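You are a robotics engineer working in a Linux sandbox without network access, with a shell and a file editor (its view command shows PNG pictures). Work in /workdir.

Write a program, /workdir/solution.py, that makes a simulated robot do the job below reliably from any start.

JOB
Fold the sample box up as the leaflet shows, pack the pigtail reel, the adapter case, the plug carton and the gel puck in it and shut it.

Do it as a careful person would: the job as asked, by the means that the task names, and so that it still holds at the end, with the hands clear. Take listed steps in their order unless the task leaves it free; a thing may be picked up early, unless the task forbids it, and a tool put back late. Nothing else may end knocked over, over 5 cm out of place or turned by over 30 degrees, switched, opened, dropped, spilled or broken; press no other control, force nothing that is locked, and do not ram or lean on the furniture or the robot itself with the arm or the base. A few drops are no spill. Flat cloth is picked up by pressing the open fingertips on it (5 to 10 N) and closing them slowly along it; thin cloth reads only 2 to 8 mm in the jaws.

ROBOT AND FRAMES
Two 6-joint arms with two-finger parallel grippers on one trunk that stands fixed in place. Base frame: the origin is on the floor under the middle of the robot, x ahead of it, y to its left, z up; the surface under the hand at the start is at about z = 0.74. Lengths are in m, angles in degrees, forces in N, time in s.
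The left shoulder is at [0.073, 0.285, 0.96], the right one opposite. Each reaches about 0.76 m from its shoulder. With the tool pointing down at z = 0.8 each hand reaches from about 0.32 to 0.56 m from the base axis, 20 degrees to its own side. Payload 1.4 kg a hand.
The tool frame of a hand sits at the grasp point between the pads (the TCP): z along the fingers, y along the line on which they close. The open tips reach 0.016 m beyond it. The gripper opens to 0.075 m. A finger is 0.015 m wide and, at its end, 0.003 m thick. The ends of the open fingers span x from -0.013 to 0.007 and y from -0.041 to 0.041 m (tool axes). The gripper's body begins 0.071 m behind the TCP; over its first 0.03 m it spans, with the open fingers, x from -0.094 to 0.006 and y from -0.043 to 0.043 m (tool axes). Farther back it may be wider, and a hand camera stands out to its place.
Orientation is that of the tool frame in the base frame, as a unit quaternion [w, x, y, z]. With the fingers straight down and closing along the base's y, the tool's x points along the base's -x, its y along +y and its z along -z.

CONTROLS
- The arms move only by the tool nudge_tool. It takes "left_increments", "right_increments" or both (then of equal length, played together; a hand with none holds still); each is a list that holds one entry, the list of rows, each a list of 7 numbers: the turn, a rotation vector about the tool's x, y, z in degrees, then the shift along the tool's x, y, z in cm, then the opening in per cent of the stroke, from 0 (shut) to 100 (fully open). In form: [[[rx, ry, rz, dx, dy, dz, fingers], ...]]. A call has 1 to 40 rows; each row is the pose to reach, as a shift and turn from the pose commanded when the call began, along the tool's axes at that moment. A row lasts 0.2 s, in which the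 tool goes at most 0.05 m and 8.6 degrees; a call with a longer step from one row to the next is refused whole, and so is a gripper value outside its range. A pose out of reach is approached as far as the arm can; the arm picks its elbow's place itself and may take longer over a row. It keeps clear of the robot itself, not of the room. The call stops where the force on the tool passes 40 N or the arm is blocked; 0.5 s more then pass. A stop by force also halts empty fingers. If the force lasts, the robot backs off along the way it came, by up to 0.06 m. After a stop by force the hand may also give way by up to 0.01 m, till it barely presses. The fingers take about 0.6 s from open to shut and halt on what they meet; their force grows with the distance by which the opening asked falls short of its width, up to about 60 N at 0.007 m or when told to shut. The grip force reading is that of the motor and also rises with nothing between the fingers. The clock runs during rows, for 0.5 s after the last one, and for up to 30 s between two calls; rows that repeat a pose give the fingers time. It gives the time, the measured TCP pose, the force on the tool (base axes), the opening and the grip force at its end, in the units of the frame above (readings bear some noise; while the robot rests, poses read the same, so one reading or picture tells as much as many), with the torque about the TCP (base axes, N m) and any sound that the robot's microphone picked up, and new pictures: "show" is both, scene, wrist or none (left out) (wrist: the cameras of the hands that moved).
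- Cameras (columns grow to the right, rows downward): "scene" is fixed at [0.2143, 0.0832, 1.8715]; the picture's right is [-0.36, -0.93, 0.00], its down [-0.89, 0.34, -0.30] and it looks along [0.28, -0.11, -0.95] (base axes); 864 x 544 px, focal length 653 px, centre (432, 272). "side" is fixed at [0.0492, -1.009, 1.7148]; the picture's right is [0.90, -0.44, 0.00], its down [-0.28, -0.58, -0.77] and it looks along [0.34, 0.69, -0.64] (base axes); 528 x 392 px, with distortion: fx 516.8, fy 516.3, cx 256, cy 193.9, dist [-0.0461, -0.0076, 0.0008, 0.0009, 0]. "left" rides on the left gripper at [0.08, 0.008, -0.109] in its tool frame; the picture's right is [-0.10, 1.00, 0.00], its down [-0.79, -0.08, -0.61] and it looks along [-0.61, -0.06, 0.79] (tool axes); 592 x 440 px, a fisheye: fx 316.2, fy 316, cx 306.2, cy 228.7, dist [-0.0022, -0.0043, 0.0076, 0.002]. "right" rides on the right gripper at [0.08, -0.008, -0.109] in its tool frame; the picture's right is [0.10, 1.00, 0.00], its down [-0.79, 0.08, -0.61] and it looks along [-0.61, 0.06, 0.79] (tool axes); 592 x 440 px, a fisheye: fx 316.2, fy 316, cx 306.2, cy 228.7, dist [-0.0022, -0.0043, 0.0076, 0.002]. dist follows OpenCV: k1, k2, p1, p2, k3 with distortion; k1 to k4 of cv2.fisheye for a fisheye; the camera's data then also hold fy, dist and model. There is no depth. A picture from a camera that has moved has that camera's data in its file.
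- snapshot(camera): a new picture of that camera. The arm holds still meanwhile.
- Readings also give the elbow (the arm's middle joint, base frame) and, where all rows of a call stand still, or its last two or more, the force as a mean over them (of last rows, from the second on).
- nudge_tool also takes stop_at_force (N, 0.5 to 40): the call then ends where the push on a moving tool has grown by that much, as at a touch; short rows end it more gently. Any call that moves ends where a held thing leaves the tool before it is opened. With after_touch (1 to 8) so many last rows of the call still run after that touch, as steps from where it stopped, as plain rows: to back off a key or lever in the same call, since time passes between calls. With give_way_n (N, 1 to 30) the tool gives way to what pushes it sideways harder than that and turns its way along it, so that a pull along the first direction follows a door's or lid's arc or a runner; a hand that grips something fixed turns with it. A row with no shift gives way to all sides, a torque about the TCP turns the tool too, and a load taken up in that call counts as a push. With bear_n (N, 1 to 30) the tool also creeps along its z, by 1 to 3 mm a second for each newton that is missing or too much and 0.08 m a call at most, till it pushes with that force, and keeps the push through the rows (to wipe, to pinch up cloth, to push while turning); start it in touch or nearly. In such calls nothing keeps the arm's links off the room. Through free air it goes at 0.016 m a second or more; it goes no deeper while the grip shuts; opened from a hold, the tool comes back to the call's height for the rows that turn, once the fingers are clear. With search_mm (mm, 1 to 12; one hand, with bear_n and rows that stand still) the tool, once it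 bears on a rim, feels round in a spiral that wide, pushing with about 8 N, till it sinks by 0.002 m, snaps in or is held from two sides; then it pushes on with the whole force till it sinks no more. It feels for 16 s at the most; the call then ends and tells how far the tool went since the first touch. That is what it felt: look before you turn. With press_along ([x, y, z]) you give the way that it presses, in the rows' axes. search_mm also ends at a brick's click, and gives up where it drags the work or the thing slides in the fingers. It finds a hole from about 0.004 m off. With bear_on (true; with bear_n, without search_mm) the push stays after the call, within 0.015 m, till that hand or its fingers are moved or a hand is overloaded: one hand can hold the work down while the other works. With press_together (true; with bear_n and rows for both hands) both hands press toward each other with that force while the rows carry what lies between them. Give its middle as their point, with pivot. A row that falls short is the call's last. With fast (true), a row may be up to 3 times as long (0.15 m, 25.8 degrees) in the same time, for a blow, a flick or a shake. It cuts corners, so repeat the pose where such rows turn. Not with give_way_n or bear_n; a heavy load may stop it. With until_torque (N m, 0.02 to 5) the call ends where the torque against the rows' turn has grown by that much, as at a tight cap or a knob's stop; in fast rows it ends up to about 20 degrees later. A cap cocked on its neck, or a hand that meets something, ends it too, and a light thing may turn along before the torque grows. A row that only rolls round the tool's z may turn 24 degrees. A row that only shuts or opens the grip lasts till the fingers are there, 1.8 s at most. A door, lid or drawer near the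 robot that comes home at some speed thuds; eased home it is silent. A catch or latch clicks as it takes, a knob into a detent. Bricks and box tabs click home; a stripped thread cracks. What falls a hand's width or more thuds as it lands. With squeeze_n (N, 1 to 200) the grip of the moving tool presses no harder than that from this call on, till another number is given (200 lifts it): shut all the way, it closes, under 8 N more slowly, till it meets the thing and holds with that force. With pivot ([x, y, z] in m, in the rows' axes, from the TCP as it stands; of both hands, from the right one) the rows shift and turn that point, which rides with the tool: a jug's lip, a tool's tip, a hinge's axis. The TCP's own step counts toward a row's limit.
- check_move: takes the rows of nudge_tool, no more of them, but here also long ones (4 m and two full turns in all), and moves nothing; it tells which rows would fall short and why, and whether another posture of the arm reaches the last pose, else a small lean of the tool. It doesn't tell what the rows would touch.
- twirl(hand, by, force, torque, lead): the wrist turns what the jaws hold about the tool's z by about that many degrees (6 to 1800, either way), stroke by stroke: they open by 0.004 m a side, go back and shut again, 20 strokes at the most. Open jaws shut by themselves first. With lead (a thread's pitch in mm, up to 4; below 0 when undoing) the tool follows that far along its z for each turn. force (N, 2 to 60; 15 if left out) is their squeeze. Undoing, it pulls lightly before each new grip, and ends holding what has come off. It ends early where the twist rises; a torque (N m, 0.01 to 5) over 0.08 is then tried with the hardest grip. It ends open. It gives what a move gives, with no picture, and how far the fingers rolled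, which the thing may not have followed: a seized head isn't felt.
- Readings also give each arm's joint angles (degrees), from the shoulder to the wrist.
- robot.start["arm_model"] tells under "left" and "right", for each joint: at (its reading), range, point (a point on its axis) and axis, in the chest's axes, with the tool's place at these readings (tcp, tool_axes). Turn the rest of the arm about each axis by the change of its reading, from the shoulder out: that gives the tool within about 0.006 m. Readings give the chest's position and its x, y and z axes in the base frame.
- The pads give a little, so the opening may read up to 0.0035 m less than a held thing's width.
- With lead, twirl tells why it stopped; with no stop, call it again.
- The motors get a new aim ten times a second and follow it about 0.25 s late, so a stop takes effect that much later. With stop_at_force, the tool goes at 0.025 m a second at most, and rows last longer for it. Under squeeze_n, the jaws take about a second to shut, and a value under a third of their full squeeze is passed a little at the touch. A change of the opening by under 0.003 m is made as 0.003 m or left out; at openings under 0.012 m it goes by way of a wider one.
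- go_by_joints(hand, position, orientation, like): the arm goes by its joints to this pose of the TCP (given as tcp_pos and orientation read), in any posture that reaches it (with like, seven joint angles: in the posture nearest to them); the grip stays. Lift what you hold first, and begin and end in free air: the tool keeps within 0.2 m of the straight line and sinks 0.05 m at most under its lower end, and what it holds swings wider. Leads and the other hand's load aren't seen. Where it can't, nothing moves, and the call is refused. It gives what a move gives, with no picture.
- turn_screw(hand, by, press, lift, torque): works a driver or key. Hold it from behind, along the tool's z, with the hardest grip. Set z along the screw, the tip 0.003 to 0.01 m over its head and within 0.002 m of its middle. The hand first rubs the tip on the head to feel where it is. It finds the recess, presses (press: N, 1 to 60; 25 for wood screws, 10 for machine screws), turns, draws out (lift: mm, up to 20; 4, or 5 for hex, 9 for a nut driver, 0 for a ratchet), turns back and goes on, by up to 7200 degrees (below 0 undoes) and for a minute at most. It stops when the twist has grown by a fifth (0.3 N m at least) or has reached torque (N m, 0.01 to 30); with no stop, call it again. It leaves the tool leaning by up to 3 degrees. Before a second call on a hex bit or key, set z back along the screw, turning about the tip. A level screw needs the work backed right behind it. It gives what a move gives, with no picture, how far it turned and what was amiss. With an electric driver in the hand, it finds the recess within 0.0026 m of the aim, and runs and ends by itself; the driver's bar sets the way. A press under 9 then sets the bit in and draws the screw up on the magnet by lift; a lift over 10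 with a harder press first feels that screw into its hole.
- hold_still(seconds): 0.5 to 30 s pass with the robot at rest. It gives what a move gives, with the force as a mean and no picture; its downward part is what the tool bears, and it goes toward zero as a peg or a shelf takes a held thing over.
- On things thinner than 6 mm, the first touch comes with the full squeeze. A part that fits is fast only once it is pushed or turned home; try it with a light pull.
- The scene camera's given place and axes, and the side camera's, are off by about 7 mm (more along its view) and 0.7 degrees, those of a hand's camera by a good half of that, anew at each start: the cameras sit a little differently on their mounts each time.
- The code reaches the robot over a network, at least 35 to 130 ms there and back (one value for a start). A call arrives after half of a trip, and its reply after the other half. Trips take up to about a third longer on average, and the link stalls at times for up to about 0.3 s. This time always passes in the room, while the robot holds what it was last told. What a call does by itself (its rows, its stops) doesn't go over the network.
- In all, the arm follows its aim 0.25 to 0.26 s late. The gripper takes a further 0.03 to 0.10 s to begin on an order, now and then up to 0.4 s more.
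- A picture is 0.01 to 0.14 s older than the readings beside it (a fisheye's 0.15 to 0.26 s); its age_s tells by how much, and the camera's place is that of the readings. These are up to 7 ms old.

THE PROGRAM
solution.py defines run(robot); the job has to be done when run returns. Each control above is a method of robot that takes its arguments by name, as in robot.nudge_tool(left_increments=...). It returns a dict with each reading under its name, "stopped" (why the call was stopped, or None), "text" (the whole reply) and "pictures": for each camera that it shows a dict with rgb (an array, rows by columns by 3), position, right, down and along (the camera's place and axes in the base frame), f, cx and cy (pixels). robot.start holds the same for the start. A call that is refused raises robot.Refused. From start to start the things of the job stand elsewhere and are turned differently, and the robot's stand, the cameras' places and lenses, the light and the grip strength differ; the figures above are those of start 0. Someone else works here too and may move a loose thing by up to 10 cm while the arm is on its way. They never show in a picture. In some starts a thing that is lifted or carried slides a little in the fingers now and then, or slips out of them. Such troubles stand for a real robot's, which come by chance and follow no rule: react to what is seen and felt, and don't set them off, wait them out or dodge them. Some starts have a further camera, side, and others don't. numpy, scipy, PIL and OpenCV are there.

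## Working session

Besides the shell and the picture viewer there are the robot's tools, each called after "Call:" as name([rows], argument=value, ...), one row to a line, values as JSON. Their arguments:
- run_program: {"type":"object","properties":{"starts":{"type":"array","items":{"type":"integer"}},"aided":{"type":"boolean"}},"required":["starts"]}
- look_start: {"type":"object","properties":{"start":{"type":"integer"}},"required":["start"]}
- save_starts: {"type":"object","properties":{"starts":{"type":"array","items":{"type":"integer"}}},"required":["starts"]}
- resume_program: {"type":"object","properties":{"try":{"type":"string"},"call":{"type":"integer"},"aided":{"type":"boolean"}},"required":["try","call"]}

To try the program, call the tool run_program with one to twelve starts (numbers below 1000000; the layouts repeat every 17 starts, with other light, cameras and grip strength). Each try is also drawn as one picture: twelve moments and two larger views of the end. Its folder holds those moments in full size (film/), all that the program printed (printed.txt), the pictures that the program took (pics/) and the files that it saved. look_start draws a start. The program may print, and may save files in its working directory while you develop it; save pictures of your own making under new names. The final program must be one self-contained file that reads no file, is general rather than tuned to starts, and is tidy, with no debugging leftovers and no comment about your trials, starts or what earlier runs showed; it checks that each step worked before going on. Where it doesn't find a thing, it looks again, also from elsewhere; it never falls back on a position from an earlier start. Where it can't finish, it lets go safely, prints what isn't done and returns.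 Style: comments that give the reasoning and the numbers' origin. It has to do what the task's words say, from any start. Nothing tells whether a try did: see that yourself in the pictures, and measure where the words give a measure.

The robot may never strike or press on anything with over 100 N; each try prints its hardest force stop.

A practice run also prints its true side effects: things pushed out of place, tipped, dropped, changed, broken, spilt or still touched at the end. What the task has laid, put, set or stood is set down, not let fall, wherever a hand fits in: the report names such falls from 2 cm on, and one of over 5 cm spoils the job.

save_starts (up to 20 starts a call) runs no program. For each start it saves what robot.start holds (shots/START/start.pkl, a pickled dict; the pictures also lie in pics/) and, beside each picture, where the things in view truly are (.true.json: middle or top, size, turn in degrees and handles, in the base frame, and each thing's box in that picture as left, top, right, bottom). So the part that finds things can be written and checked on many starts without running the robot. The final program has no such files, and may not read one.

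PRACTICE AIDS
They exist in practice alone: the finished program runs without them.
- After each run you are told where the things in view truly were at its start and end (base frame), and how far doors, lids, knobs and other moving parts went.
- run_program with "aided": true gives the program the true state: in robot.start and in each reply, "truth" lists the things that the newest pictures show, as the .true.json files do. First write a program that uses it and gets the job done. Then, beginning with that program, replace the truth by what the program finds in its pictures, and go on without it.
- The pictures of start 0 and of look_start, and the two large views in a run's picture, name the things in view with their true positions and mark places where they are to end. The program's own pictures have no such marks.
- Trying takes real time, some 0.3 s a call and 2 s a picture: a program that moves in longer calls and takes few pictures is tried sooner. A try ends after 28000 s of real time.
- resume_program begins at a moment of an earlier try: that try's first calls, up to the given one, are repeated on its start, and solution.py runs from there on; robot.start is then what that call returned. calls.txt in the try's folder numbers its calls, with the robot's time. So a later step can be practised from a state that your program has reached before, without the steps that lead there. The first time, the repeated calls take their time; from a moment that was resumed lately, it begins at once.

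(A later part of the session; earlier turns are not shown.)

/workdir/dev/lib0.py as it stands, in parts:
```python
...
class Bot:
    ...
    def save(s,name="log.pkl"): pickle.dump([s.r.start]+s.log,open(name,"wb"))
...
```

Call:
run_program(starts=[204,205,206,207,208,209,210,211,212])

```text
start 204: the program ran to its end; ended at 1153 s after 713 calls; force stops 0; side effects: none; picture: runs/093_start204/film.png
truly, at the start (base frame, m): sample box middle [0.453, -0.206, 0.741], turned 54.0 degrees; pigtail reel middle [0.546, 0.096, 0.75], turned 29.0 degrees; sample box inside top [0.451, -0.205, 0.743], turned 54.0 degrees; adapter case middle [0.531, -0.444, 0.75], turned -168.0 degrees; plug carton middle [0.378, 0.171, 0.749], turned 158.0 degrees; gel puck middle [0.674, -0.26, 0.749], turned -117.0 degrees; sample box left back ear middle [0.306, -0.239, 0.741], turned to 0.0 degrees (shut 90.0, open 0.0); sample box lid flap middle [0.225, -0.039, 0.741], turned to 0.0 degrees (shut 90.0, open 0.0); sample box left side middle [0.385, -0.298, 0.741], turned to 0.0 degrees (shut 90.0, open 0.0); sample box right lid wing middle [0.356, -0.006, 0.741], turned to 0.0 degrees (shut 90.0, open 0.0); sample box left lid wing middle [0.233, -0.174, 0.741], turned to 0.0 degrees (shut 90.0, open 0.0); sample box back wall middle [0.373, -0.147, 0.741], turned to -0.0 degrees (shut 90.0, open 0.0); sample box lid middle [0.297, -0.092, 0.741], turned to -0.0 degrees (shut 90.0, open 0.0); sample box left front ear middle [0.467, -0.358, 0.741], turned to -0.0 degrees (shut 90.0, open 0.0); sample box right back ear middle [0.441, -0.056, 0.741], turned to 0.0 degrees (shut 90.0, open 0.0); sample box front wall middle [0.533, -0.265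, 0.741], turned to -0.0 degrees (shut 90.0, open 0.0)
truly, at the end (base frame, m): sample box middle [0.425, 0.054, 0.741], turned -176.0 degrees; pigtail reel middle [0.383, 0.079, 0.753], turned -31.0 degrees; sample box inside top [0.426, 0.052, 0.743], turned -176.0 degrees; adapter case middle [0.455, 0.077, 0.753], turned -174.0 degrees; plug carton middle [0.398, 0.013, 0.752], turned 5.0 degrees; gel puck middle [0.467, 0.02, 0.752], turned -158.0 degrees; sample box wall top middle [0.42, 0.127, 0.787], turned to 84.4 degrees (shut 90.0, open 0.0); sample box right front ear middle [0.357, 0.122, 0.764], turned to 89.6 degrees (shut 90.0, open 0.0); sample box front wall middle [0.42, 0.13, 0.764], turned to 89.4 degrees (shut 90.0, open 0.0); sample box inner wall middle [0.42, 0.123, 0.765], turned to 94.6 degrees (shut 90.0, open 0.0); sample box lid flap middle [0.42, 0.119, 0.763], turned to 85.0 degrees (shut 90.0, open 0.0); sample box left front ear middle [0.483, 0.132, 0.764], turned to 89.6 degrees (shut 90.0, open 0.0); sample box right side middle [0.334, 0.047, 0.764], turned to 89.6 degrees (shut 90.0, open 0.0); sample box right lid wing middle [0.338, 0.042, 0.767], turned to 87.6 degrees (shut 90.0, open 0.0); sample box lid middle [0.426, 0.047, 0.784], turned to 94.6 degrees (shut 90.0, open 0.0); sample box right back ear middle [0.365, -0.025, 0.764], turned to 89.8 degrees (shut 90.0, open 0.0)
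truly, parts that move: sample box left back ear turns from 90 (shut) to 0 (open) degrees: 0 at the start, -25.5 to 140.9 on the way, 89.5 at the end; sample box lid flap turns from 90 (shut) to 0 (open) degrees: 0 at the start, 0 to 119.5 on the way, 85 at the end; sample box left side turns from 90 (shut) to 0 (open) degrees: 0 at the start, 0 to 144.5 on the way, 89.6 at the end; sample box right lid wing turns from 90 (shut) to 0 (open) degrees: 0 at the start, -0.2 to 149 on the way, 87.6 at the end; sample box left lid wing turns from 90 (shut) to 0 (open) degrees: 0 at the start, -0.2 to 149.5 on the way, 87.6 at the end; sample box back wall turns from 90 (shut) to 0 (open) degrees: -0 at the start, -4.8 to 90.6 on the way, 87.2 at the end; sample box lid turns from 90 (shut) to 0 (open) degrees: -0 at the start, -1.3 to 94.6 on the way, 94.6 at the end; sample box left front ear turns from 90 (shut) to 0 (open) degrees: -0 at the start, -23.3 to 141.4 on the way, 89.6 at the end
While packing: stopped in row 24 (right hand): the held thing left the tool; the commanded pose is now the measured one.
The box is folded, packed and shut.

start 205: the program ran to its end; ended at 1041 s after 670 calls; force stops 1, the hardest at 40 N; side effects: none; picture: runs/093_start205/film.png
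truly, at the start (base frame, m): sample box middle [0.436, -0.007, 0.741], turned -73.0 degrees; pigtail reel middle [0.51, 0.22, 0.75], turned 156.0 degrees; sample box inside top [0.438, -0.007, 0.743], turned -73.0 degrees; adapter case middle [0.564, -0.189, 0.75], turned -126.0 degrees; plug carton middle [0.364, 0.269, 0.749], turned -146.0 degrees; gel puck middle [0.501, -0.315, 0.749], turned -162.0 degrees; sample box left side middle [0.404, 0.102, 0.741], turned to 0.0 degrees (shut 90.0, open 0.0); sample box left front ear middle [0.306, 0.073, 0.741], turned to -0.0 degrees (shut 90.0, open 0.0); sample box left back ear middle [0.498, 0.13, 0.741], turned to 0.0 degrees (shut 90.0, open 0.0); sample box front wall middle [0.341, -0.036, 0.741], turned to -0.0 degrees (shut 90.0, open 0.0); sample box wall top middle [0.317, -0.043, 0.741], turned to -0.0 degrees (shut 90.0, open 0.0); sample box back wall middle [0.531, 0.021, 0.741], turned to -0.0 degrees (shut 90.0, open 0.0); sample box inner wall middle [0.292, -0.051, 0.741], turned to 0.0 degrees (shut 90.0, open 0.0); sample box left lid wing middle [0.594, 0.149, 0.741], turned to 0.0 degrees (shut 90.0, open 0.0); sample box lid middle [0.621, 0.048, 0.741], turned to 0.0 degrees (shut 90.0, open 0.0); sample box right side middle [0.469, -0.117, 0.741], turned to 0.0 degrees (shut 90.0, open 0.0)
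truly, at the end (base frame, m): sample box middle [0.418, 0.043, 0.741], turned -180.0 degrees; pigtail reel middle [0.377, 0.074, 0.753], turned 127.0 degrees; sample box inside top [0.418, 0.042, 0.743], turned -180.0 degrees; plug carton middle [0.385, 0.007, 0.752], turned 0.0 degrees; gel puck middle [0.455, 0.012, 0.752], turned 53.0 degrees; sample box right front ear middle [0.354, 0.116, 0.764], turned to 89.6 degrees (shut 90.0, open 0.0); sample box wall top middle [0.417, 0.117, 0.787], turned to 80.4 degrees (shut 90.0, open 0.0); sample box front wall middle [0.417, 0.12, 0.764], turned to 89.4 degrees (shut 90.0, open 0.0); sample box inner wall middle [0.417, 0.113, 0.766], turned to 98.6 degrees (shut 90.0, open 0.0); sample box lid flap middle [0.417, 0.108, 0.763], turned to 85.0 degrees (shut 90.0, open 0.0); sample box left front ear middle [0.48, 0.117, 0.764], turned to 89.6 degrees (shut 90.0, open 0.0); sample box right side middle [0.326, 0.043, 0.764], turned to 89.5 degrees (shut 90.0, open 0.0); sample box right lid wing middle [0.33, 0.038, 0.767], turned to 87.9 degrees (shut 90.0, open 0.0); sample box lid middle [0.418, 0.036, 0.784], turned to 94.6 degrees (shut 90.0, open 0.0); sample box right back ear middle [0.352, -0.031, 0.764], turned to 89.6 degrees (shut 90.0, open 0.0); sample box back wall middle [0.418, -0.034, 0.764], turned to 87.3 degrees (shut 90.0, open 0.0)
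truly, parts that move: sample box left side turns from 90 (shut) to 0 (open) degrees: 0 at the start, 0 to 144.7 on the way, 89.5 at the end; sample box left front ear turns from 90 (shut) to 0 (open) degrees: -0 at the start, -23.9 to 141.1 on the way, 89.6 at the end; sample box left back ear turns from 90 (shut) to 0 (open) degrees: 0 at the start, -26 to 141.8 on the way, 89.4 at the end; sample box front wall turns from 90 (shut) to 0 (open) degrees: -0 at the start, -0 to 91.6 on the way, 89.4 at the end; sample box wall top turns from 90 (shut) to 0 (open) degrees: -0 at the start, -0 to 98.4 on the way, 80.4 at the end; sample box back wall turns from 90 (shut) to 0 (open) degrees: -0 at the start, -4.5 to 90.6 on the way, 87.3 at the end; sample box inner wall turns from 90 (shut) to 0 (open) degrees: 0 at the start, 0 to 108.7 on the way, 98.6 at the end; sample box left lid wing turns from 90 (shut) to 0 (open) degrees: 0 at the start, -0.8 to 148.7 on the way, 87.6 at the end
While folding a side up: stopped in row 10 (right hand): the force on the tool passed its limit at 40 N (the readings are from after the stop); the commanded pose is now the measured one.
The box is folded, packed and shut.

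start 206: the program ran to its end; ended at 1153 s after 735 calls; force stops 0; side effects: none; picture: runs/093_start206/film.png
truly, at the start (base frame, m): sample box middle [0.425, -0.085, 0.741], turned -99.0 degrees; pigtail reel middle [0.402, 0.245, 0.75], turned -93.0 degrees; sample box inside top [0.427, -0.086, 0.743], turned -99.0 degrees; adapter case middle [0.569, -0.292, 0.75], turned 21.0 degrees; plug carton middle [0.317, 0.146, 0.749], turned -150.0 degrees; gel puck middle [0.415, -0.313, 0.749], turned 147.0 degrees; sample box right side middle [0.407, -0.198, 0.741], turned to 0.0 degrees (shut 90.0, open 0.0); sample box right front ear middle [0.306, -0.181, 0.741], turned to -0.0 degrees (shut 90.0, open 0.0); sample box right back ear middle [0.504, -0.214, 0.741], turned to 0.0 degrees (shut 90.0, open 0.0); sample box front wall middle [0.327, -0.069, 0.741], turned to -0.0 degrees (shut 90.0, open 0.0); sample box wall top middle [0.302, -0.065, 0.741], turned to -0.0 degrees (shut 90.0, open 0.0); sample box inner wall middle [0.277, -0.061, 0.741], turned to 0.0 degrees (shut 90.0, open 0.0); sample box back wall middle [0.523, -0.102, 0.741], turned to -0.0 degrees (shut 90.0, open 0.0); sample box left front ear middle [0.344, 0.044, 0.741], turned to -0.0 degrees (shut 90.0, open 0.0); sample box right lid wing middle [0.602, -0.22, 0.741], turned to 0.0 degrees (shut 90.0, open 0.0); sample box left side middle [0.444, 0.027, 0.741], turned to 0.0 degrees (shut 90.0, open 0.0)
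truly, at the end (base frame, m): sample box middle [0.434, 0.028, 0.741], turned -178.0 degrees; pigtail reel middle [0.393, 0.055, 0.753], turned -43.0 degrees; sample box inside top [0.434, 0.026, 0.743], turned -178.0 degrees; adapter case middle [0.464, 0.056, 0.753], turned 2.0 degrees; plug carton middle [0.404, -0.006, 0.752], turned 2.0 degrees; sample box right front ear middle [0.369, 0.099, 0.764], turned to 89.6 degrees (shut 90.0, open 0.0); sample box wall top middle [0.432, 0.101, 0.787], turned to 79.0 degrees (shut 90.0, open 0.0); sample box front wall middle [0.432, 0.105, 0.764], turned to 89.5 degrees (shut 90.0, open 0.0); sample box inner wall middle [0.432, 0.098, 0.766], turned to 99.9 degrees (shut 90.0, open 0.0); sample box lid flap middle [0.432, 0.093, 0.762], turned to 85.0 degrees (shut 90.0, open 0.0); sample box left front ear middle [0.495, 0.104, 0.764], turned to 89.6 degrees (shut 90.0, open 0.0); sample box right side middle [0.343, 0.024, 0.764], turned to 89.6 degrees (shut 90.0, open 0.0); sample box right lid wing middle [0.347, 0.02, 0.766], turned to 87.6 degrees (shut 90.0, open 0.0); sample box right back ear middle [0.371, -0.048, 0.764], turned to 90.0 degrees (shut 90.0, open 0.0); sample box lid middle [0.435, 0.021, 0.783], turned to 94.7 degrees (shut 90.0, open 0.0); sample box back wall middle [0.437, -0.05, 0.764], turned to 87.7 degrees (shut 90.0, open 0.0)
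truly, parts that move: sample box right side turns from 90 (shut) to 0 (open) degrees: 0 at the start, 0 to 142.2 on the way, 89.6 at the end; sample box right front ear turns from 90 (shut) to 0 (open) degrees: -0 at the start, -17.2 to 141.4 on the way, 89.6 at the end; sample box right back ear turns from 90 (shut) to 0 (open) degrees: 0 at the start, -18.7 to 141.3 on the way, 90 at the end; sample box front wall turns from 90 (shut) to 0 (open) degrees: -0 at the start, -4 to 92.2 on the way, 89.5 at the end; sample box wall top turns from 90 (shut) to 0 (open) degrees: -0 at the start, -1.5 to 98.4 on the way, 79 at the end; sample box inner wall turns from 90 (shut) to 0 (open) degrees: 0 at the start, -1.1 to 109.4 on the way, 99.9 at the end; sample box back wall turns from 90 (shut) to 0 (open) degrees: -0 at the start, -2.9 to 90.6 on the way, 87.7 at the end; sample box left front ear turns from 90 (shut) to 0 (open) degrees: -0 at the start, -18 to 141.1 on the way, 89.6 at the end
While clearing the table: stopped in row 11 (left hand): the held thing left the tool; the commanded pose is now the measured one.
While clearing the table: stopped in row 22 (left hand): the held thing left the tool; the commanded pose is now the measured one.
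While folding the front wall up: the left hand hasn't got the card.
While folding the front wall up: a pose is out of the left hand's reach.
The box is folded, packed and shut.

start 207: the program ran to its end; ended at 1002 s after 651 calls; force stops 0; side effects: none; picture: runs/093_start207/film.png
truly, at the start (base frame, m): sample box middle [0.437, -0.002, 0.741], turned -111.0 degrees; pigtail reel middle [0.441, 0.243, 0.75], turned 174.0 degrees; sample box inside top [0.439, -0.002, 0.743], turned -111.0 degrees; adapter case middle [0.431, -0.383, 0.75], turned -8.0 degrees; plug carton middle [0.508, 0.404, 0.749], turned -147.0 degrees; gel puck middle [0.651, -0.26, 0.749], turned 160.0 degrees; sample box right front ear middle [0.301, -0.071, 0.741], turned to -0.0 degrees (shut 90.0, open 0.0); sample box right side middle [0.396, -0.108, 0.741], turned to 0.0 degrees (shut 90.0, open 0.0); sample box front wall middle [0.344, 0.034, 0.741], turned to -0.0 degrees (shut 90.0, open 0.0); sample box wall top middle [0.32, 0.043, 0.741], turned to -0.0 degrees (shut 90.0, open 0.0); sample box inner wall middle [0.297, 0.052, 0.741], turned to 0.0 degrees (shut 90.0, open 0.0); sample box right back ear middle [0.488, -0.143, 0.741], turned to 0.0 degrees (shut 90.0, open 0.0); sample box back wall middle [0.53, -0.037, 0.741], turned to -0.0 degrees (shut 90.0, open 0.0); sample box right lid wing middle [0.583, -0.169, 0.741], turned to 0.0 degrees (shut 90.0, open 0.0); sample box left front ear middle [0.383, 0.141, 0.741], turned to -0.0 degrees (shut 90.0, open 0.0); sample box left side middle [0.478, 0.105, 0.741], turned to 0.0 degrees (shut 90.0, open 0.0)
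truly, at the end (base frame, m): sample box middle [0.434, 0.03, 0.741], turned -178.0 degrees; pigtail reel middle [0.39, 0.058, 0.753], turned 122.0 degrees; sample box inside top [0.434, 0.028, 0.743], turned -178.0 degrees; adapter case middle [0.466, 0.052, 0.753], turned 4.0 degrees; plug carton middle [0.399, -0.003, 0.752], turned 2.0 degrees; gel puck middle [0.472, -0.003, 0.752], turned 86.0 degrees; sample box wall top middle [0.431, 0.104, 0.787], turned to 80.2 degrees (shut 90.0, open 0.0); sample box right front ear middle [0.368, 0.101, 0.764], turned to 89.6 degrees (shut 90.0, open 0.0); sample box front wall middle [0.431, 0.107, 0.764], turned to 89.4 degrees (shut 90.0, open 0.0); sample box inner wall middle [0.431, 0.1, 0.766], turned to 98.8 degrees (shut 90.0, open 0.0); sample box lid flap middle [0.431, 0.095, 0.762], turned to 84.7 degrees (shut 90.0, open 0.0); sample box left front ear middle [0.494, 0.106, 0.764], turned to 89.6 degrees (shut 90.0, open 0.0); sample box right back ear middle [0.371, -0.046, 0.764], turned to 89.9 degrees (shut 90.0, open 0.0); sample box right side middle [0.342, 0.026, 0.764], turned to 89.6 degrees (shut 90.0, open 0.0); sample box right lid wing middle [0.346, 0.022, 0.766], turned to 87.6 degrees (shut 90.0, open 0.0); sample box lid middle [0.434, 0.023, 0.783], turned to 95.0 degrees (shut 90.0, open 0.0)
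truly, parts that move: sample box right front ear turns from 90 (shut) to 0 (open) degrees: -0 at the start, -17.9 to 141.2 on the way, 89.6 at the end; sample box right side turns from 90 (shut) to 0 (open) degrees: 0 at the start, 0 to 142.5 on the way, 89.6 at the end; sample box front wall turns from 90 (shut) to 0 (open) degrees: -0 at the start, -0.1 to 92.1 on the way, 89.4 at the end; sample box wall top turns from 90 (shut) to 0 (open) degrees: -0 at the start, -0.1 to 88.2 on the way, 80.2 at the end; sample box inner wall turns from 90 (shut) to 0 (open) degrees: 0 at the start, -0.1 to 110.9 on the way, 98.8 at the end; sample box right back ear turns from 90 (shut) to 0 (open) degrees: 0 at the start, -18.6 to 141.2 on the way, 89.9 at the end; sample box back wall turns from 90 (shut) to 0 (open) degrees: -0 at the start, -5.2 to 90.6 on the way, 87.3 at the end; sample box right lid wing turns from 90 (shut) to 0 (open) degrees: 0 at the start, 0 to 149.8 on the way, 87.6 at the end
The box is folded, packed and shut.

start 208: the program ran to its end; ended at 1118 s after 743 calls; force stops 0; side effects: none; picture: runs/093_start208/film.png
truly, at the start (base frame, m): sample box middle [0.464, -0.121, 0.741], turned 71.0 degrees; pigtail reel middle [0.425, 0.242, 0.75], turned -17.0 degrees; sample box inside top [0.462, -0.12, 0.743], turned 71.0 degrees; adapter case middle [0.39, -0.46, 0.75], turned 81.0 degrees; plug carton middle [0.351, 0.105, 0.749], turned -21.0 degrees; gel puck middle [0.233, -0.296, 0.749], turned -26.0 degrees; sample box left back ear middle [0.334, -0.197, 0.741], turned to 0.0 degrees (shut 90.0, open 0.0); sample box left side middle [0.427, -0.229, 0.741], turned to 0.0 degrees (shut 90.0, open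 0.0); sample box left lid wing middle [0.244, -0.156, 0.741], turned to 0.0 degrees (shut 90.0, open 0.0); sample box back wall middle [0.37, -0.089, 0.741], turned to -0.0 degrees (shut 90.0, open 0.0); sample box lid middle [0.281, -0.059, 0.741], turned to 0.0 degrees (shut 90.0, open 0.0); sample box left front ear middle [0.523, -0.261, 0.741], turned to -0.0 degrees (shut 90.0, open 0.0); sample box lid flap middle [0.196, -0.03, 0.741], turned to 0.0 degrees (shut 90.0, open 0.0); sample box front wall middle [0.558, -0.152, 0.741], turned to -0.0 degrees (shut 90.0, open 0.0); sample box right back ear middle [0.407, 0.019, 0.741], turned to 0.0 degrees (shut 90.0, open 0.0); sample box right lid wing middle [0.311, 0.041, 0.741], turned to 0.0 degrees (shut 90.0, open 0.0)
truly, at the end (base frame, m): sample box middle [0.417, 0.053, 0.741], turned -176.0 degrees; pigtail reel middle [0.373, 0.079, 0.753], turned -84.0 degrees; sample box inside top [0.417, 0.052, 0.743], turned -176.0 degrees; adapter case middle [0.446, 0.077, 0.753], turned -174.0 degrees; plug carton middle [0.388, 0.018, 0.752], turned -176.0 degrees; gel puck middle [0.463, 0.021, 0.752], turned 148.0 degrees; sample box wall top middle [0.412, 0.127, 0.787], turned to 84.6 degrees (shut 90.0, open 0.0); sample box right front ear middle [0.349, 0.122, 0.764], turned to 89.6 degrees (shut 90.0, open 0.0); sample box front wall middle [0.411, 0.13, 0.764], turned to 89.4 degrees (shut 90.0, open 0.0); sample box inner wall middle [0.412, 0.123, 0.765], turned to 94.5 degrees (shut 90.0, open 0.0); sample box lid flap middle [0.412, 0.119, 0.762], turned to 86.3 degrees (shut 90.0, open 0.0); sample box left front ear middle [0.475, 0.131, 0.764], turned to 89.6 degrees (shut 90.0, open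 0.0); sample box right side middle [0.326, 0.047, 0.764], turned to 89.5 degrees (shut 90.0, open 0.0); sample box right lid wing middle [0.33, 0.043, 0.766], turned to 87.6 degrees (shut 90.0, open 0.0); sample box lid middle [0.417, 0.048, 0.783], turned to 93.6 degrees (shut 90.0, open 0.0); sample box back wall middle [0.423, -0.023, 0.764], turned to 88.8 degrees (shut 90.0, open 0.0)
truly, parts that move: sample box left back ear turns from 90 (shut) to 0 (open) degrees: 0 at the start, -28 to 141.9 on the way, 89.5 at the end; sample box left side turns from 90 (shut) to 0 (open) degrees: 0 at the start, 0 to 145.5 on the way, 89.2 at the end; sample box left lid wing turns from 90 (shut) to 0 (open) degrees: 0 at the start, -0.6 to 148.3 on the way, 87.6 at the end; sample box back wall turns from 90 (shut) to 0 (open) degrees: -0 at the start, -4.7 to 90.6 on the way, 88.8 at the end; sample box lid turns from 90 (shut) to 0 (open) degrees: 0 at the start, -1.1 to 93.6 on the way, 93.6 at the end; sample box left front ear turns from 90 (shut) to 0 (open) degrees: -0 at the start, -26.1 to 141.8 on the way, 89.6 at the end; sample box lid flap turns from 90 (shut) to 0 (open) degrees: 0 at the start, -0.2 to 132 on the way, 86.3 at the end; sample box front wall turns from 90 (shut) to 0 (open) degrees: -0 at the start, -0.2 to 91.7 on the way, 89.4 at the end
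While packing: stopped in row 26 (right hand): the held thing left the tool; the commanded pose is now the measured one.
The box is folded, packed and shut.

start 209: the program ran to its end; ended at 1069 s after 682 calls; force stops 0; side effects: none; picture: runs/093_start209/film.png
truly, at the start (base frame, m): sample box middle [0.412, 0.194, 0.741], turned -144.0 degrees; pigtail reel middle [0.535, 0.427, 0.75], turned 171.0 degrees; sample box inside top [0.413, 0.193, 0.743], turned -144.0 degrees; adapter case middle [0.53, -0.156, 0.75], turned 7.0 degrees; plug carton middle [0.399, 0.443, 0.749], turned 179.0 degrees; gel puck middle [0.505, -0.258, 0.749], turned -139.0 degrees; sample box inner wall middle [0.323, 0.316, 0.741], turned to 0.0 degrees (shut 90.0, open 0.0); sample box wall top middle [0.338, 0.295, 0.741], turned to -0.0 degrees (shut 90.0, open 0.0); sample box front wall middle [0.353, 0.275, 0.741], turned to -0.0 degrees (shut 90.0, open 0.0); sample box left front ear middle [0.444, 0.344, 0.741], turned to -0.0 degrees (shut 90.0, open 0.0); sample box right front ear middle [0.259, 0.209, 0.741], turned to -0.0 degrees (shut 90.0, open 0.0); sample box left side middle [0.504, 0.262, 0.741], turned to 0.0 degrees (shut 90.0, open 0.0); sample box right side middle [0.319, 0.127, 0.741], turned to 0.0 degrees (shut 90.0, open 0.0); sample box back wall middle [0.47, 0.114, 0.741], turned to -0.0 degrees (shut 90.0, open 0.0); sample box left back ear middle [0.562, 0.182, 0.741], turned to 0.0 degrees (shut 90.0, open 0.0); sample box right back ear middle [0.378, 0.047, 0.741], turned to 0.0 degrees (shut 90.0, open 0.0)
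truly, at the end (base frame, m): sample box middle [0.437, 0.031, 0.741], turned -179.0 degrees; pigtail reel middle [0.394, 0.055, 0.753], turned 84.0 degrees; sample box inside top [0.437, 0.029, 0.743], turned -179.0 degrees; adapter case middle [0.468, 0.059, 0.753], turned 1.0 degrees; plug carton middle [0.408, -0.004, 0.752], turned 0.0 degrees; sample box right front ear middle [0.373, 0.103, 0.764], turned to 89.6 degrees (shut 90.0, open 0.0); sample box wall top middle [0.436, 0.104, 0.787], turned to 78.5 degrees (shut 90.0, open 0.0); sample box front wall middle [0.436, 0.107, 0.764], turned to 89.5 degrees (shut 90.0, open 0.0); sample box inner wall middle [0.436, 0.1, 0.766], turned to 100.4 degrees (shut 90.0, open 0.0); sample box lid flap middle [0.436, 0.096, 0.762], turned to 85.2 degrees (shut 90.0, open 0.0); sample box left front ear middle [0.499, 0.105, 0.764], turned to 89.6 degrees (shut 90.0, open 0.0); sample box right side middle [0.346, 0.029, 0.764], turned to 89.6 degrees (shut 90.0, open 0.0); sample box right lid wing middle [0.35, 0.025, 0.766], turned to 87.6 degrees (shut 90.0, open 0.0); sample box right back ear middle [0.372, -0.043, 0.764], turned to 90.2 degrees (shut 90.0, open 0.0); sample box lid middle [0.437, 0.024, 0.783], turned to 94.6 degrees (shut 90.0, open 0.0); sample box back wall middle [0.438, -0.047, 0.764], turned to 88.0 degrees (shut 90.0, open 0.0)
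truly, parts that move: sample box inner wall turns from 90 (shut) to 0 (open) degrees: 0 at the start, -0.2 to 108.9 on the way, 100.4 at the end; sample box wall top turns from 90 (shut) to 0 (open) degrees: -0 at the start, -0.1 to 98.2 on the way, 78.5 at the end; sample box front wall turns from 90 (shut) to 0 (open) degrees: -0 at the start, -0 to 91.9 on the way, 89.5 at the end; sample box left front ear turns from 90 (shut) to 0 (open) degrees: -0 at the start, -15.2 to 141.8 on the way, 89.6 at the end; sample box right front ear turns from 90 (shut) to 0 (open) degrees: -0 at the start, -19 to 140.2 on the way, 89.6 at the end; sample box left side turns from 90 (shut) to 0 (open) degrees: 0 at the start, 0 to 141.7 on the way, 89.6 at the end; sample box right side turns from 90 (shut) to 0 (open) degrees: 0 at the start, 0 to 142.9 on the way, 89.6 at the end; sample box back wall turns from 90 (shut) to 0 (open) degrees: -0 at the start, -3.1 to 90.6 on the way, 88 at the end
The box is folded, packed and shut.

start 210: the program ran to its end; ended at 884 s after 577 calls; force stops 0; side effects: none; picture: runs/093_start210/film.png
truly, at the start (base frame, m): sample box middle [0.4, 0.058, 0.741], turned -121.0 degrees; pigtail reel middle [0.659, 0.159, 0.75], turned -14.0 degrees; sample box inside top [0.401, 0.057, 0.743], turned -121.0 degrees; adapter case middle [0.545, -0.333, 0.75], turned -127.0 degrees; plug carton middle [0.336, 0.41, 0.749], turned 129.0 degrees; gel puck middle [0.447, -0.267, 0.749], turned 93.0 degrees; sample box wall top middle [0.293, 0.122, 0.741], turned to -0.0 degrees (shut 90.0, open 0.0); sample box front wall middle [0.315, 0.109, 0.741], turned to -0.0 degrees (shut 90.0, open 0.0); sample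 box inner wall middle [0.271, 0.136, 0.741], turned to -0.0 degrees (shut 90.0, open 0.0); sample box left front ear middle [0.372, 0.208, 0.741], turned to -0.0 degrees (shut 90.0, open 0.0); sample box right front ear middle [0.253, 0.013, 0.741], turned to -0.0 degrees (shut 90.0, open 0.0); sample box left side middle [0.459, 0.155, 0.741], turned to 0.0 degrees (shut 90.0, open 0.0); sample box right side middle [0.34, -0.04, 0.741], turned to 0.0 degrees (shut 90.0, open 0.0); sample box back wall middle [0.485, 0.006, 0.741], turned to -0.0 degrees (shut 90.0, open 0.0); sample box left back ear middle [0.543, 0.104, 0.741], turned to 0.0 degrees (shut 90.0, open 0.0); sample box right back ear middle [0.425, -0.091, 0.741], turned to 0.0 degrees (shut 90.0, open 0.0)
truly, at the end (base frame, m): sample box middle [0.456, -0.008, 0.741], turned -125.0 degrees; pigtail reel middle [0.478, 0.435, 0.75], turned 27.0 degrees; sample box inside top [0.458, -0.009, 0.743], turned -125.0 degrees; adapter case middle [0.359, -0.421, 0.75], turned 179.0 degrees; plug carton middle [0.361, 0.428, 0.749], turned 180.0 degrees; gel puck middle [0.457, -0.425, 0.749], turned 117.0 degrees; sample box right lid wing middle [0.546, -0.18, 0.815], turned to 86.4 degrees (shut 90.0, open 0.0); sample box right side middle [0.402, -0.085, 0.764], turned to 82.7 degrees (shut 90.0, open 0.0); sample box left front ear middle [0.431, 0.09, 0.767], turned to 81.2 degrees (shut 90.0, open 0.0); sample box right back ear middle [0.479, -0.109, 0.767], turned to 81.6 degrees (shut 90.0, open 0.0); sample box wall top middle [0.361, 0.059, 0.767], turned to 54.5 degrees (shut 90.0, open 0.0); sample box inner wall middle [0.377, 0.048, 0.782], turned to 66.2 degrees (shut 90.0, open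 0.0); sample box front wall middle [0.377, 0.047, 0.753], turned to 29.6 degrees (shut 90.0, open 0.0); sample box right front ear middle [0.354, -0.018, 0.767], turned to 81.2 degrees (shut 90.0, open 0.0); sample box left side middle [0.511, 0.069, 0.764], turned to 83.2 degrees (shut 90.0, open 0.0); sample box lid middle [0.602, -0.111, 0.798], turned to -1.3 degrees (shut 90.0, open 0.0)
truly, parts that move: sample box wall top turns from 90 (shut) to 0 (open) degrees: -0 at the start, -0 to 98.3 on the way, 54.5 at the end; sample box front wall turns from 90 (shut) to 0 (open) degrees: -0 at the start, -0 to 92.1 on the way, 29.6 at the end; sample box inner wall turns from 90 (shut) to 0 (open) degrees: -0 at the start, -0 to 111.4 on the way, 66.2 at the end; sample box left front ear turns from 90 (shut) to 0 (open) degrees: -0 at the start, -19.1 to 140.4 on the way, 81.2 at the end; sample box right front ear turns from 90 (shut) to 0 (open) degrees: -0 at the start, -14.5 to 140.4 on the way, 81.2 at the end; sample box left side turns from 90 (shut) to 0 (open) degrees: 0 at the start, 0 to 143 on the way, 83.2 at the end; sample box right side turns from 90 (shut) to 0 (open) degrees: 0 at the start, 0 to 141.4 on the way, 82.7 at the end; sample box back wall turns from 90 (shut) to 0 (open) degrees: -0 at the start, -3.9 to 82.2 on the way, 30 at the end
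While folding the wings and the flap in: the left hand hasn't got the card.
While folding the wings and the flap in: the left hand hasn't got the card.
While folding the wings and the flap in: the left hand hasn't got the card.
Giving up: folding the wings and the flap in hasn't worked. Not done: the wings and the flap in, the items packed, the lid shut.

start 211: the program ran to its end; ended at 1215 s after 750 calls; force stops 0; side effects: none; picture: runs/093_start211/film.png
truly, at the start (base frame, m): sample box middle [0.366, -0.05, 0.741], turned -63.0 degrees; pigtail reel middle [0.508, 0.291, 0.75], turned -121.0 degrees; sample box inside top [0.368, -0.049, 0.743], turned -63.0 degrees; adapter case middle [0.547, -0.228, 0.75], turned 85.0 degrees; plug carton middle [0.42, 0.207, 0.749], turned 70.0 degrees; gel puck middle [0.293, -0.284, 0.749], turned 16.0 degrees; sample box right front ear middle [0.327, -0.198, 0.741], turned to 0.0 degrees (shut 90.0, open 0.0); sample box left side middle [0.314, 0.052, 0.741], turned to 0.0 degrees (shut 90.0, open 0.0); sample box right side middle [0.418, -0.152, 0.741], turned to -0.0 degrees (shut 90.0, open 0.0); sample box left back ear middle [0.402, 0.096, 0.741], turned to 0.0 degrees (shut 90.0, open 0.0); sample box front wall middle [0.278, -0.095, 0.741], turned to 0.0 degrees (shut 90.0, open 0.0); sample box wall top middle [0.255, -0.107, 0.741], turned to 0.0 degrees (shut 90.0, open 0.0); sample box inner wall middle [0.232, -0.118, 0.741], turned to 0.0 degrees (shut 90.0, open 0.0); sample box left front ear middle [0.224, 0.005, 0.741], turned to 0.0 degrees (shut 90.0, open 0.0); sample box right back ear middle [0.506, -0.107, 0.741], turned to 0.0 degrees (shut 90.0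, open 0.0); sample box left lid wing middle [0.494, 0.132, 0.741], turned to 0.0 degrees (shut 90.0, open 0.0)
truly, at the end (base frame, m): sample box middle [0.427, 0.034, 0.741], turned -178.0 degrees; pigtail reel middle [0.382, 0.068, 0.753], turned 86.0 degrees; sample box inside top [0.427, 0.033, 0.743], turned -178.0 degrees; adapter case middle [0.457, 0.059, 0.753], turned -176.0 degrees; plug carton middle [0.393, 0.005, 0.752], turned -178.0 degrees; gel puck middle [0.464, 0.007, 0.752], turned 11.0 degrees; sample box wall top middle [0.424, 0.108, 0.787], turned to 83.2 degrees (shut 90.0, open 0.0); sample box front wall middle [0.424, 0.111, 0.764], turned to 89.4 degrees (shut 90.0, open 0.0); sample box inner wall middle [0.425, 0.104, 0.765], turned to 95.8 degrees (shut 90.0, open 0.0); sample box lid flap middle [0.425, 0.1, 0.763], turned to 85.0 degrees (shut 90.0, open 0.0); sample box left front ear middle [0.488, 0.11, 0.764], turned to 89.6 degrees (shut 90.0, open 0.0); sample box right side middle [0.335, 0.031, 0.764], turned to 89.5 degrees (shut 90.0, open 0.0); sample box right back ear middle [0.363, -0.041, 0.764], turned to 89.6 degrees (shut 90.0, open 0.0); sample box right lid wing middle [0.339, 0.027, 0.767], turned to 87.6 degrees (shut 90.0, open 0.0); sample box lid middle [0.427, 0.027, 0.784], turned to 94.7 degrees (shut 90.0, open 0.0); sample box back wall middle [0.429, -0.043, 0.764], turned to 87.4 degrees (shut 90.0, open 0.0)
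truly, parts that move: sample box right front ear turns from 90 (shut) to 0 (open) degrees: 0 at the start, -19.7 to 141 on the way, 89.6 at the end; sample box left side turns from 90 (shut) to 0 (open) degrees: 0 at the start, 0 to 143.5 on the way, 89.5 at the end; sample box right side turns from 90 (shut) to 0 (open) degrees: -0 at the start, -0 to 143.2 on the way, 89.5 at the end; sample box left back ear turns from 90 (shut) to 0 (open) degrees: 0 at the start, -23.2 to 141.2 on the way, 89.5 at the end; sample box front wall turns from 90 (shut) to 0 (open) degrees: 0 at the start, 0 to 91.9 on the way, 89.4 at the end; sample box wall top turns from 90 (shut) to 0 (open) degrees: 0 at the start, 0 to 98.4 on the way, 83.2 at the end; sample box inner wall turns from 90 (shut) to 0 (open) degrees: 0 at the start, -0.3 to 108.5 on the way, 95.8 at the end; sample box left front ear turns from 90 (shut) to 0 (open) degrees: 0 at the start, -20.6 to 141.4 on the way, 89.6 at the end
While clearing the table: stopped in row 22 (left hand): the held thing left the tool; the commanded pose is now the measured one.
While packing: stopped in row 22 (right hand): the held thing left the tool; the commanded pose is now the measured one.
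While packing: stopped in row 13 (right hand): the held thing left the tool; the commanded pose is now the measured one.
The box is folded, packed and shut.

start 212: the program ran to its end; ended at 990 s after 631 calls; force stops 0; side effects: none; picture: runs/093_start212/film.png
truly, at the start (base frame, m): sample box middle [0.405, -0.031, 0.741], turned -89.0 degrees; pigtail reel middle [0.48, 0.312, 0.75], turned 4.0 degrees; sample box inside top [0.406, -0.031, 0.743], turned -89.0 degrees; adapter case middle [0.579, -0.227, 0.75], turned -121.0 degrees; plug carton middle [0.269, 0.209, 0.749], turned -17.0 degrees; gel puck middle [0.45, -0.275, 0.749], turned 174.0 degrees; sample box right front ear middle [0.304, -0.146, 0.741], turned to -0.0 degrees (shut 90.0, open 0.0); sample box right side middle [0.406, -0.145, 0.741], turned to 0.0 degrees (shut 90.0, open 0.0); sample box right back ear middle [0.504, -0.143, 0.741], turned to 0.0 degrees (shut 90.0, open 0.0); sample box front wall middle [0.305, -0.032, 0.741], turned to -0.0 degrees (shut 90.0, open 0.0); sample box left front ear middle [0.302, 0.082, 0.741], turned to -0.0 degrees (shut 90.0, open 0.0); sample box wall top middle [0.279, -0.032, 0.741], turned to -0.0 degrees (shut 90.0, open 0.0); sample box inner wall middle [0.254, -0.032, 0.741], turned to 0.0 degrees (shut 90.0, open 0.0); sample box left side middle [0.403, 0.083, 0.741], turned to 0.0 degrees (shut 90.0, open 0.0); sample box back wall middle [0.504, -0.03, 0.741], turned to -0.0 degrees (shut 90.0, open 0.0); sample box right lid wing middle [0.602, -0.133, 0.741], turned to 0.0 degrees (shut 90.0, open 0.0)
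truly, at the end (base frame, m): sample box middle [0.436, 0.047, 0.741], turned -176.0 degrees; pigtail reel middle [0.393, 0.076, 0.753], turned -43.0 degrees; sample box inside top [0.436, 0.046, 0.743], turned -176.0 degrees; adapter case middle [0.466, 0.073, 0.753], turned -172.0 degrees; plug carton middle [0.41, 0.014, 0.752], turned -177.0 degrees; sample box right front ear middle [0.368, 0.116, 0.764], turned to 89.6 degrees (shut 90.0, open 0.0); sample box wall top middle [0.431, 0.121, 0.787], turned to 80.5 degrees (shut 90.0, open 0.0); sample box front wall middle [0.431, 0.124, 0.764], turned to 89.4 degrees (shut 90.0, open 0.0); sample box inner wall middle [0.431, 0.117, 0.766], turned to 98.5 degrees (shut 90.0, open 0.0); sample box lid flap middle [0.431, 0.113, 0.762], turned to 87.5 degrees (shut 90.0, open 0.0); sample box left front ear middle [0.494, 0.125, 0.764], turned to 89.6 degrees (shut 90.0, open 0.0); sample box right side middle [0.344, 0.041, 0.764], turned to 89.4 degrees (shut 90.0, open 0.0); sample box right lid wing middle [0.349, 0.038, 0.766], turned to 87.6 degrees (shut 90.0, open 0.0); sample box right back ear middle [0.375, -0.03, 0.764], turned to 90.8 degrees (shut 90.0, open 0.0); sample box lid middle [0.436, 0.042, 0.784], turned to 92.7 degrees (shut 90.0, open 0.0); sample box back wall middle [0.441, -0.029, 0.764], turned to 89.7 degrees (shut 90.0, open 0.0)
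truly, parts that move: sample box right front ear turns from 90 (shut) to 0 (open) degrees: -0 at the start, -17.5 to 141 on the way, 89.6 at the end; sample box right side turns from 90 (shut) to 0 (open) degrees: 0 at the start, 0 to 142.4 on the way, 89.4 at the end; sample box right back ear turns from 90 (shut) to 0 (open) degrees: 0 at the start, -20.2 to 141.4 on the way, 90.8 at the end; sample box front wall turns from 90 (shut) to 0 (open) degrees: -0 at the start, -0 to 91.9 on the way, 89.4 at the end; sample box left front ear turns from 90 (shut) to 0 (open) degrees: -0 at the start, -24.2 to 140.7 on the way, 89.6 at the end; sample box wall top turns from 90 (shut) to 0 (open) degrees: -0 at the start, -0.2 to 97.9 on the way, 80.5 at the end; sample box inner wall turns from 90 (shut) to 0 (open) degrees: 0 at the start, 0 to 110.5 on the way, 98.5 at the end; sample box left side turns from 90 (shut) to 0 (open) degrees: 0 at the start, 0 to 144.9 on the way, 89.4 at the end
The box is folded, packed and shut.
```

```bash
cd /workdir; ls runs/093_start210; ls runs/093_start210/pics | wc -l; ls runs/093_start210/pics | grep png | tail -75 | tr '\n' ' '; echo; sed -n '395,520p' runs/093_start210/calls.txt | cut -c1-140 | awk '{printf "%s | ", $0; if (NR%4==0) print ""}'; cat va.py; cat mk; ls dev
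```

```text
calls.txt
film
film.png
pics
printed.txt
solution.py
288
304_scene.png 306_left.png 307_right.png 310_left.png 314_right.png 317_right.png 336_right.png 340_right.png 343_right.png 352_right.png 355_right.png 358_right.png 367_right.png 371_scene.png 373_left.png 374_right.png 377_left.png 380_left.png 386_left.png 391_right.png 394_right.png 410_scene.png 412_left.png 413_right.png 416_left.png 419_left.png 422_left.png 431_scene.png 433_left.png 434_right.png 437_right.png 441_left.png 444_left.png 468_scene.png 470_left.png 471_right.png 474_right.png 477_right.png 480_right.png 490_scene.png 492_left.png 493_right.png 496_left.png 499_left.png 504_left.png 507_right.png 510_right.png 520_left.png 523_right.png 526_right.png 529_right.png 540_left.png 543_right.png 546_right.png 556_left.png 561_scene.png 563_left.png 564_right.png 567_left.png 570_left.png 573_left.png 582_scene.png 584_left.png 585_right.png 588_left.png 591_left.png 594_left.png 603_scene.png 605_left.png 606_right.png 609_left.png 612_left.png 620_scene.png 622_left.png 623_right.png 
395 601.6 s hold_still | 396 601.7 s snapshot | 397 604.4 s nudge_tool | 398 607.8 s nudge_tool | 
399 608.9 s hold_still | 400 608.9 s snapshot | 401 610.9 s nudge_tool | 402 612.0 s hold_still | 
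403 612.0 s snapshot | 404 614.5 s nudge_tool | 405 616.0 s nudge_tool | 406 617.4 s nudge_tool | 
407 619.0 s nudge_tool | 408 620.6 s nudge_tool | 409 622.0 s nudge_tool | 410 623.4 s nudge_tool | 
411 624.7 s nudge_tool | 412 626.0 s nudge_tool | 413 627.4 s nudge_tool | 414 628.9 s nudge_tool | 
415 630.5 s nudge_tool | 416 632.9 s nudge_tool | 417 634.6 s nudge_tool | 418 636.4 s nudge_tool | 
419 638.2 s nudge_tool | 420 639.8 s nudge_tool | 421 641.6 s nudge_tool | 422 643.6 s nudge_tool | 
423 645.2 s nudge_tool | 424 648.5 s nudge_tool | 425 650.9 s nudge_tool | 426 651.0 s snapshot | 
427 652.1 s hold_still | 428 652.1 s snapshot | 429 652.2 s snapshot | 430 656.4 s nudge_tool | 
431 657.5 s hold_still | 432 657.5 s snapshot | 433 658.5 s nudge_tool | 434 659.5 s hold_still | 
435 659.6 s snapshot | 436 660.6 s nudge_tool | 437 661.7 s hold_still | 438 661.8 s snapshot | 
439 662.7 s nudge_tool | 440 664.1 s nudge_tool | 441 665.9 s nudge_tool | 442 670.3 s nudge_tool | 
443 674.9 s hold_still | 444 680.1 s nudge_tool | 445 681.9 s nudge_tool | 446 685.9 s nudge_tool | 
447 685.9 s snapshot | 448 687.0 s hold_still | 449 687.1 s snapshot | 450 687.1 s snapshot | 
451 691.1 s nudge_tool | 452 692.2 s hold_still | 453 692.2 s snapshot | 454 693.2 s nudge_tool | 
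455 694.3 s hold_still | 456 694.3 s snapshot | 457 695.9 s nudge_tool | 458 697.6 s nudge_tool | 
459 700.6 s nudge_tool | 460 701.7 s hold_still | 461 701.8 s snapshot | 462 705.9 s nudge_tool | 
463 707.0 s hold_still | 464 707.0 s snapshot | 465 708.0 s nudge_tool | 466 709.0 s hold_still | 
467 709.1 s snapshot | 468 710.6 s nudge_tool | 469 712.4 s nudge_tool | 470 719.2 s nudge_tool | 
471 723.8 s hold_still | 472 726.8 s nudge_tool | 473 729.3 s nudge_tool | 474 730.7 s nudge_tool | 
475 731.8 s hold_still | 476 731.9 s snapshot | 477 736.8 s nudge_tool | 478 737.9 s hold_still | 
479 737.9 s snapshot | 480 738.9 s nudge_tool | 481 739.9 s hold_still | 482 740.0 s snapshot | 
483 740.9 s nudge_tool | 484 742.0 s hold_still | 485 742.1 s snapshot | 486 743.0 s nudge_tool | 
487 744.4 s nudge_tool | 488 746.1 s nudge_tool | 489 752.9 s nudge_tool | 490 757.5 s hold_still | 
491 760.7 s nudge_tool | 492 763.2 s nudge_tool | 493 766.0 s nudge_tool | 494 767.1 s hold_still | 
495 767.1 s snapshot | 496 770.9 s nudge_tool | 497 772.0 s hold_still | 498 772.0 s snapshot | 
499 773.0 s nudge_tool | 500 774.0 s hold_still | 501 774.1 s snapshot | 502 775.6 s nudge_tool | 
503 777.4 s nudge_tool | 504 782.4 s nudge_tool | 505 787.0 s hold_still | 506 790.1 s nudge_tool | 
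507 792.0 s nudge_tool | 508 794.2 s nudge_tool | 509 795.0 s nudge_tool | 510 796.1 s hold_still | 
511 796.1 s snapshot | 512 800.3 s nudge_tool | 513 802.5 s nudge_tool | 514 807.3 s nudge_tool | 
515 807.4 s snapshot | 516 808.5 s hold_still | 517 808.5 s snapshot | 518 808.6 s snapshot | 
519 814.6 s nudge_tool | 520 815.6 s hold_still | exec(open('L.py').read())
n=int(sys.argv[1]) if sys.argv[1].isdigit() else sys.argv[1]; ks=[int(k) for k in sys.argv[2:]]
show([agree_img(k,n) for k in ks],3 if len(ks)!=4 else 2,0.8)
#!/bin/bash
cd /workdir; cat src/[a-f]_*.py dev/h.py ${1:+dev/$1.py} > solution.py; python3 -m py_compile solution.py
aid0.py
box0.py
cam0.py
clear.py
doubt.py
e1.py
e10.py
e11.py
e2.py
e3.py
e4.py
e5.py
e6.py
e7.py
e8.py
e9.py
f1.py
f2.py
f3.py
f4.py
f5.py
fin0.py
flat.py
fz.py
g1.py
g2.py
g3.py
g4.py
h.py
kin0.py
lib0.py
p1.py
to7.py
```

View /workdir/runs/093_start210/film.png

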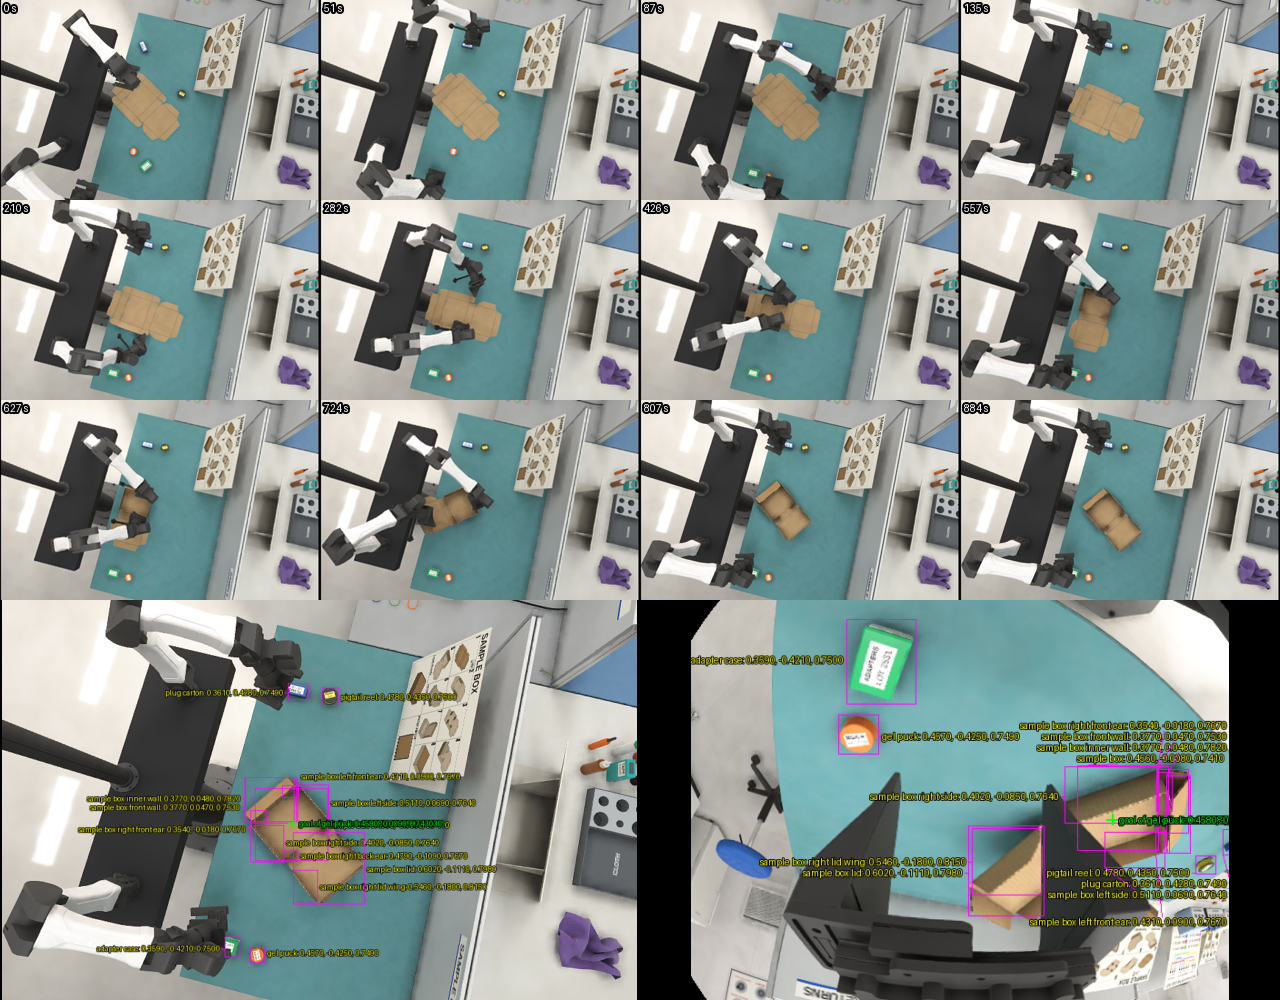

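```bash
cd /workdir; cat mont.py; cd runs/093_start210/pics; python3 - <<'P'
from PIL import Image, ImageDraw
names=['470_left','477_right','480_right','492_left','499_left','504_left','520_left','540_left','556_left','563_left','564_right','570_left']
W,H=500,372
im=Image.new('RGB',(W*4,H*3))
for i,n in enumerate(names):
    p=Image.open(n+'.png').convert('RGB').resize((W,H)); ImageDraw.Draw(p).text((5,5),n,fill=(255,255,0))
    im.paste(p,(i%4*W,i//4*H))
im.save('/workdir/pics/m.png')
P
```

```text
import sys
from PIL import Image, ImageDraw
def mont(files,out,cols=2,scale=1.0):
    ims=[Image.open(f).convert('RGB') for f in files]
    ims=[i.resize((int(i.width*scale),int(i.height*scale)),Image.LANCZOS) for i in ims]
    w=max(i.width for i in ims);h=max(i.height for i in ims)
    W=Image.new('RGB',(w*cols,h*((len(ims)+cols-1)//cols)))
    for j,(i,f) in enumerate(zip(ims,files)):
        ImageDraw.Draw(i).text((3,3),f.split('/')[-1],fill=(255,255,0))
        W.paste(i,((j%cols)*w,(j//cols)*h))
    W.save(out)
if __name__=="__main__":
    mont(sys.argv[3:],'/workdir/pics/m.png',int(sys.argv[1]),float(sys.argv[2]))
```

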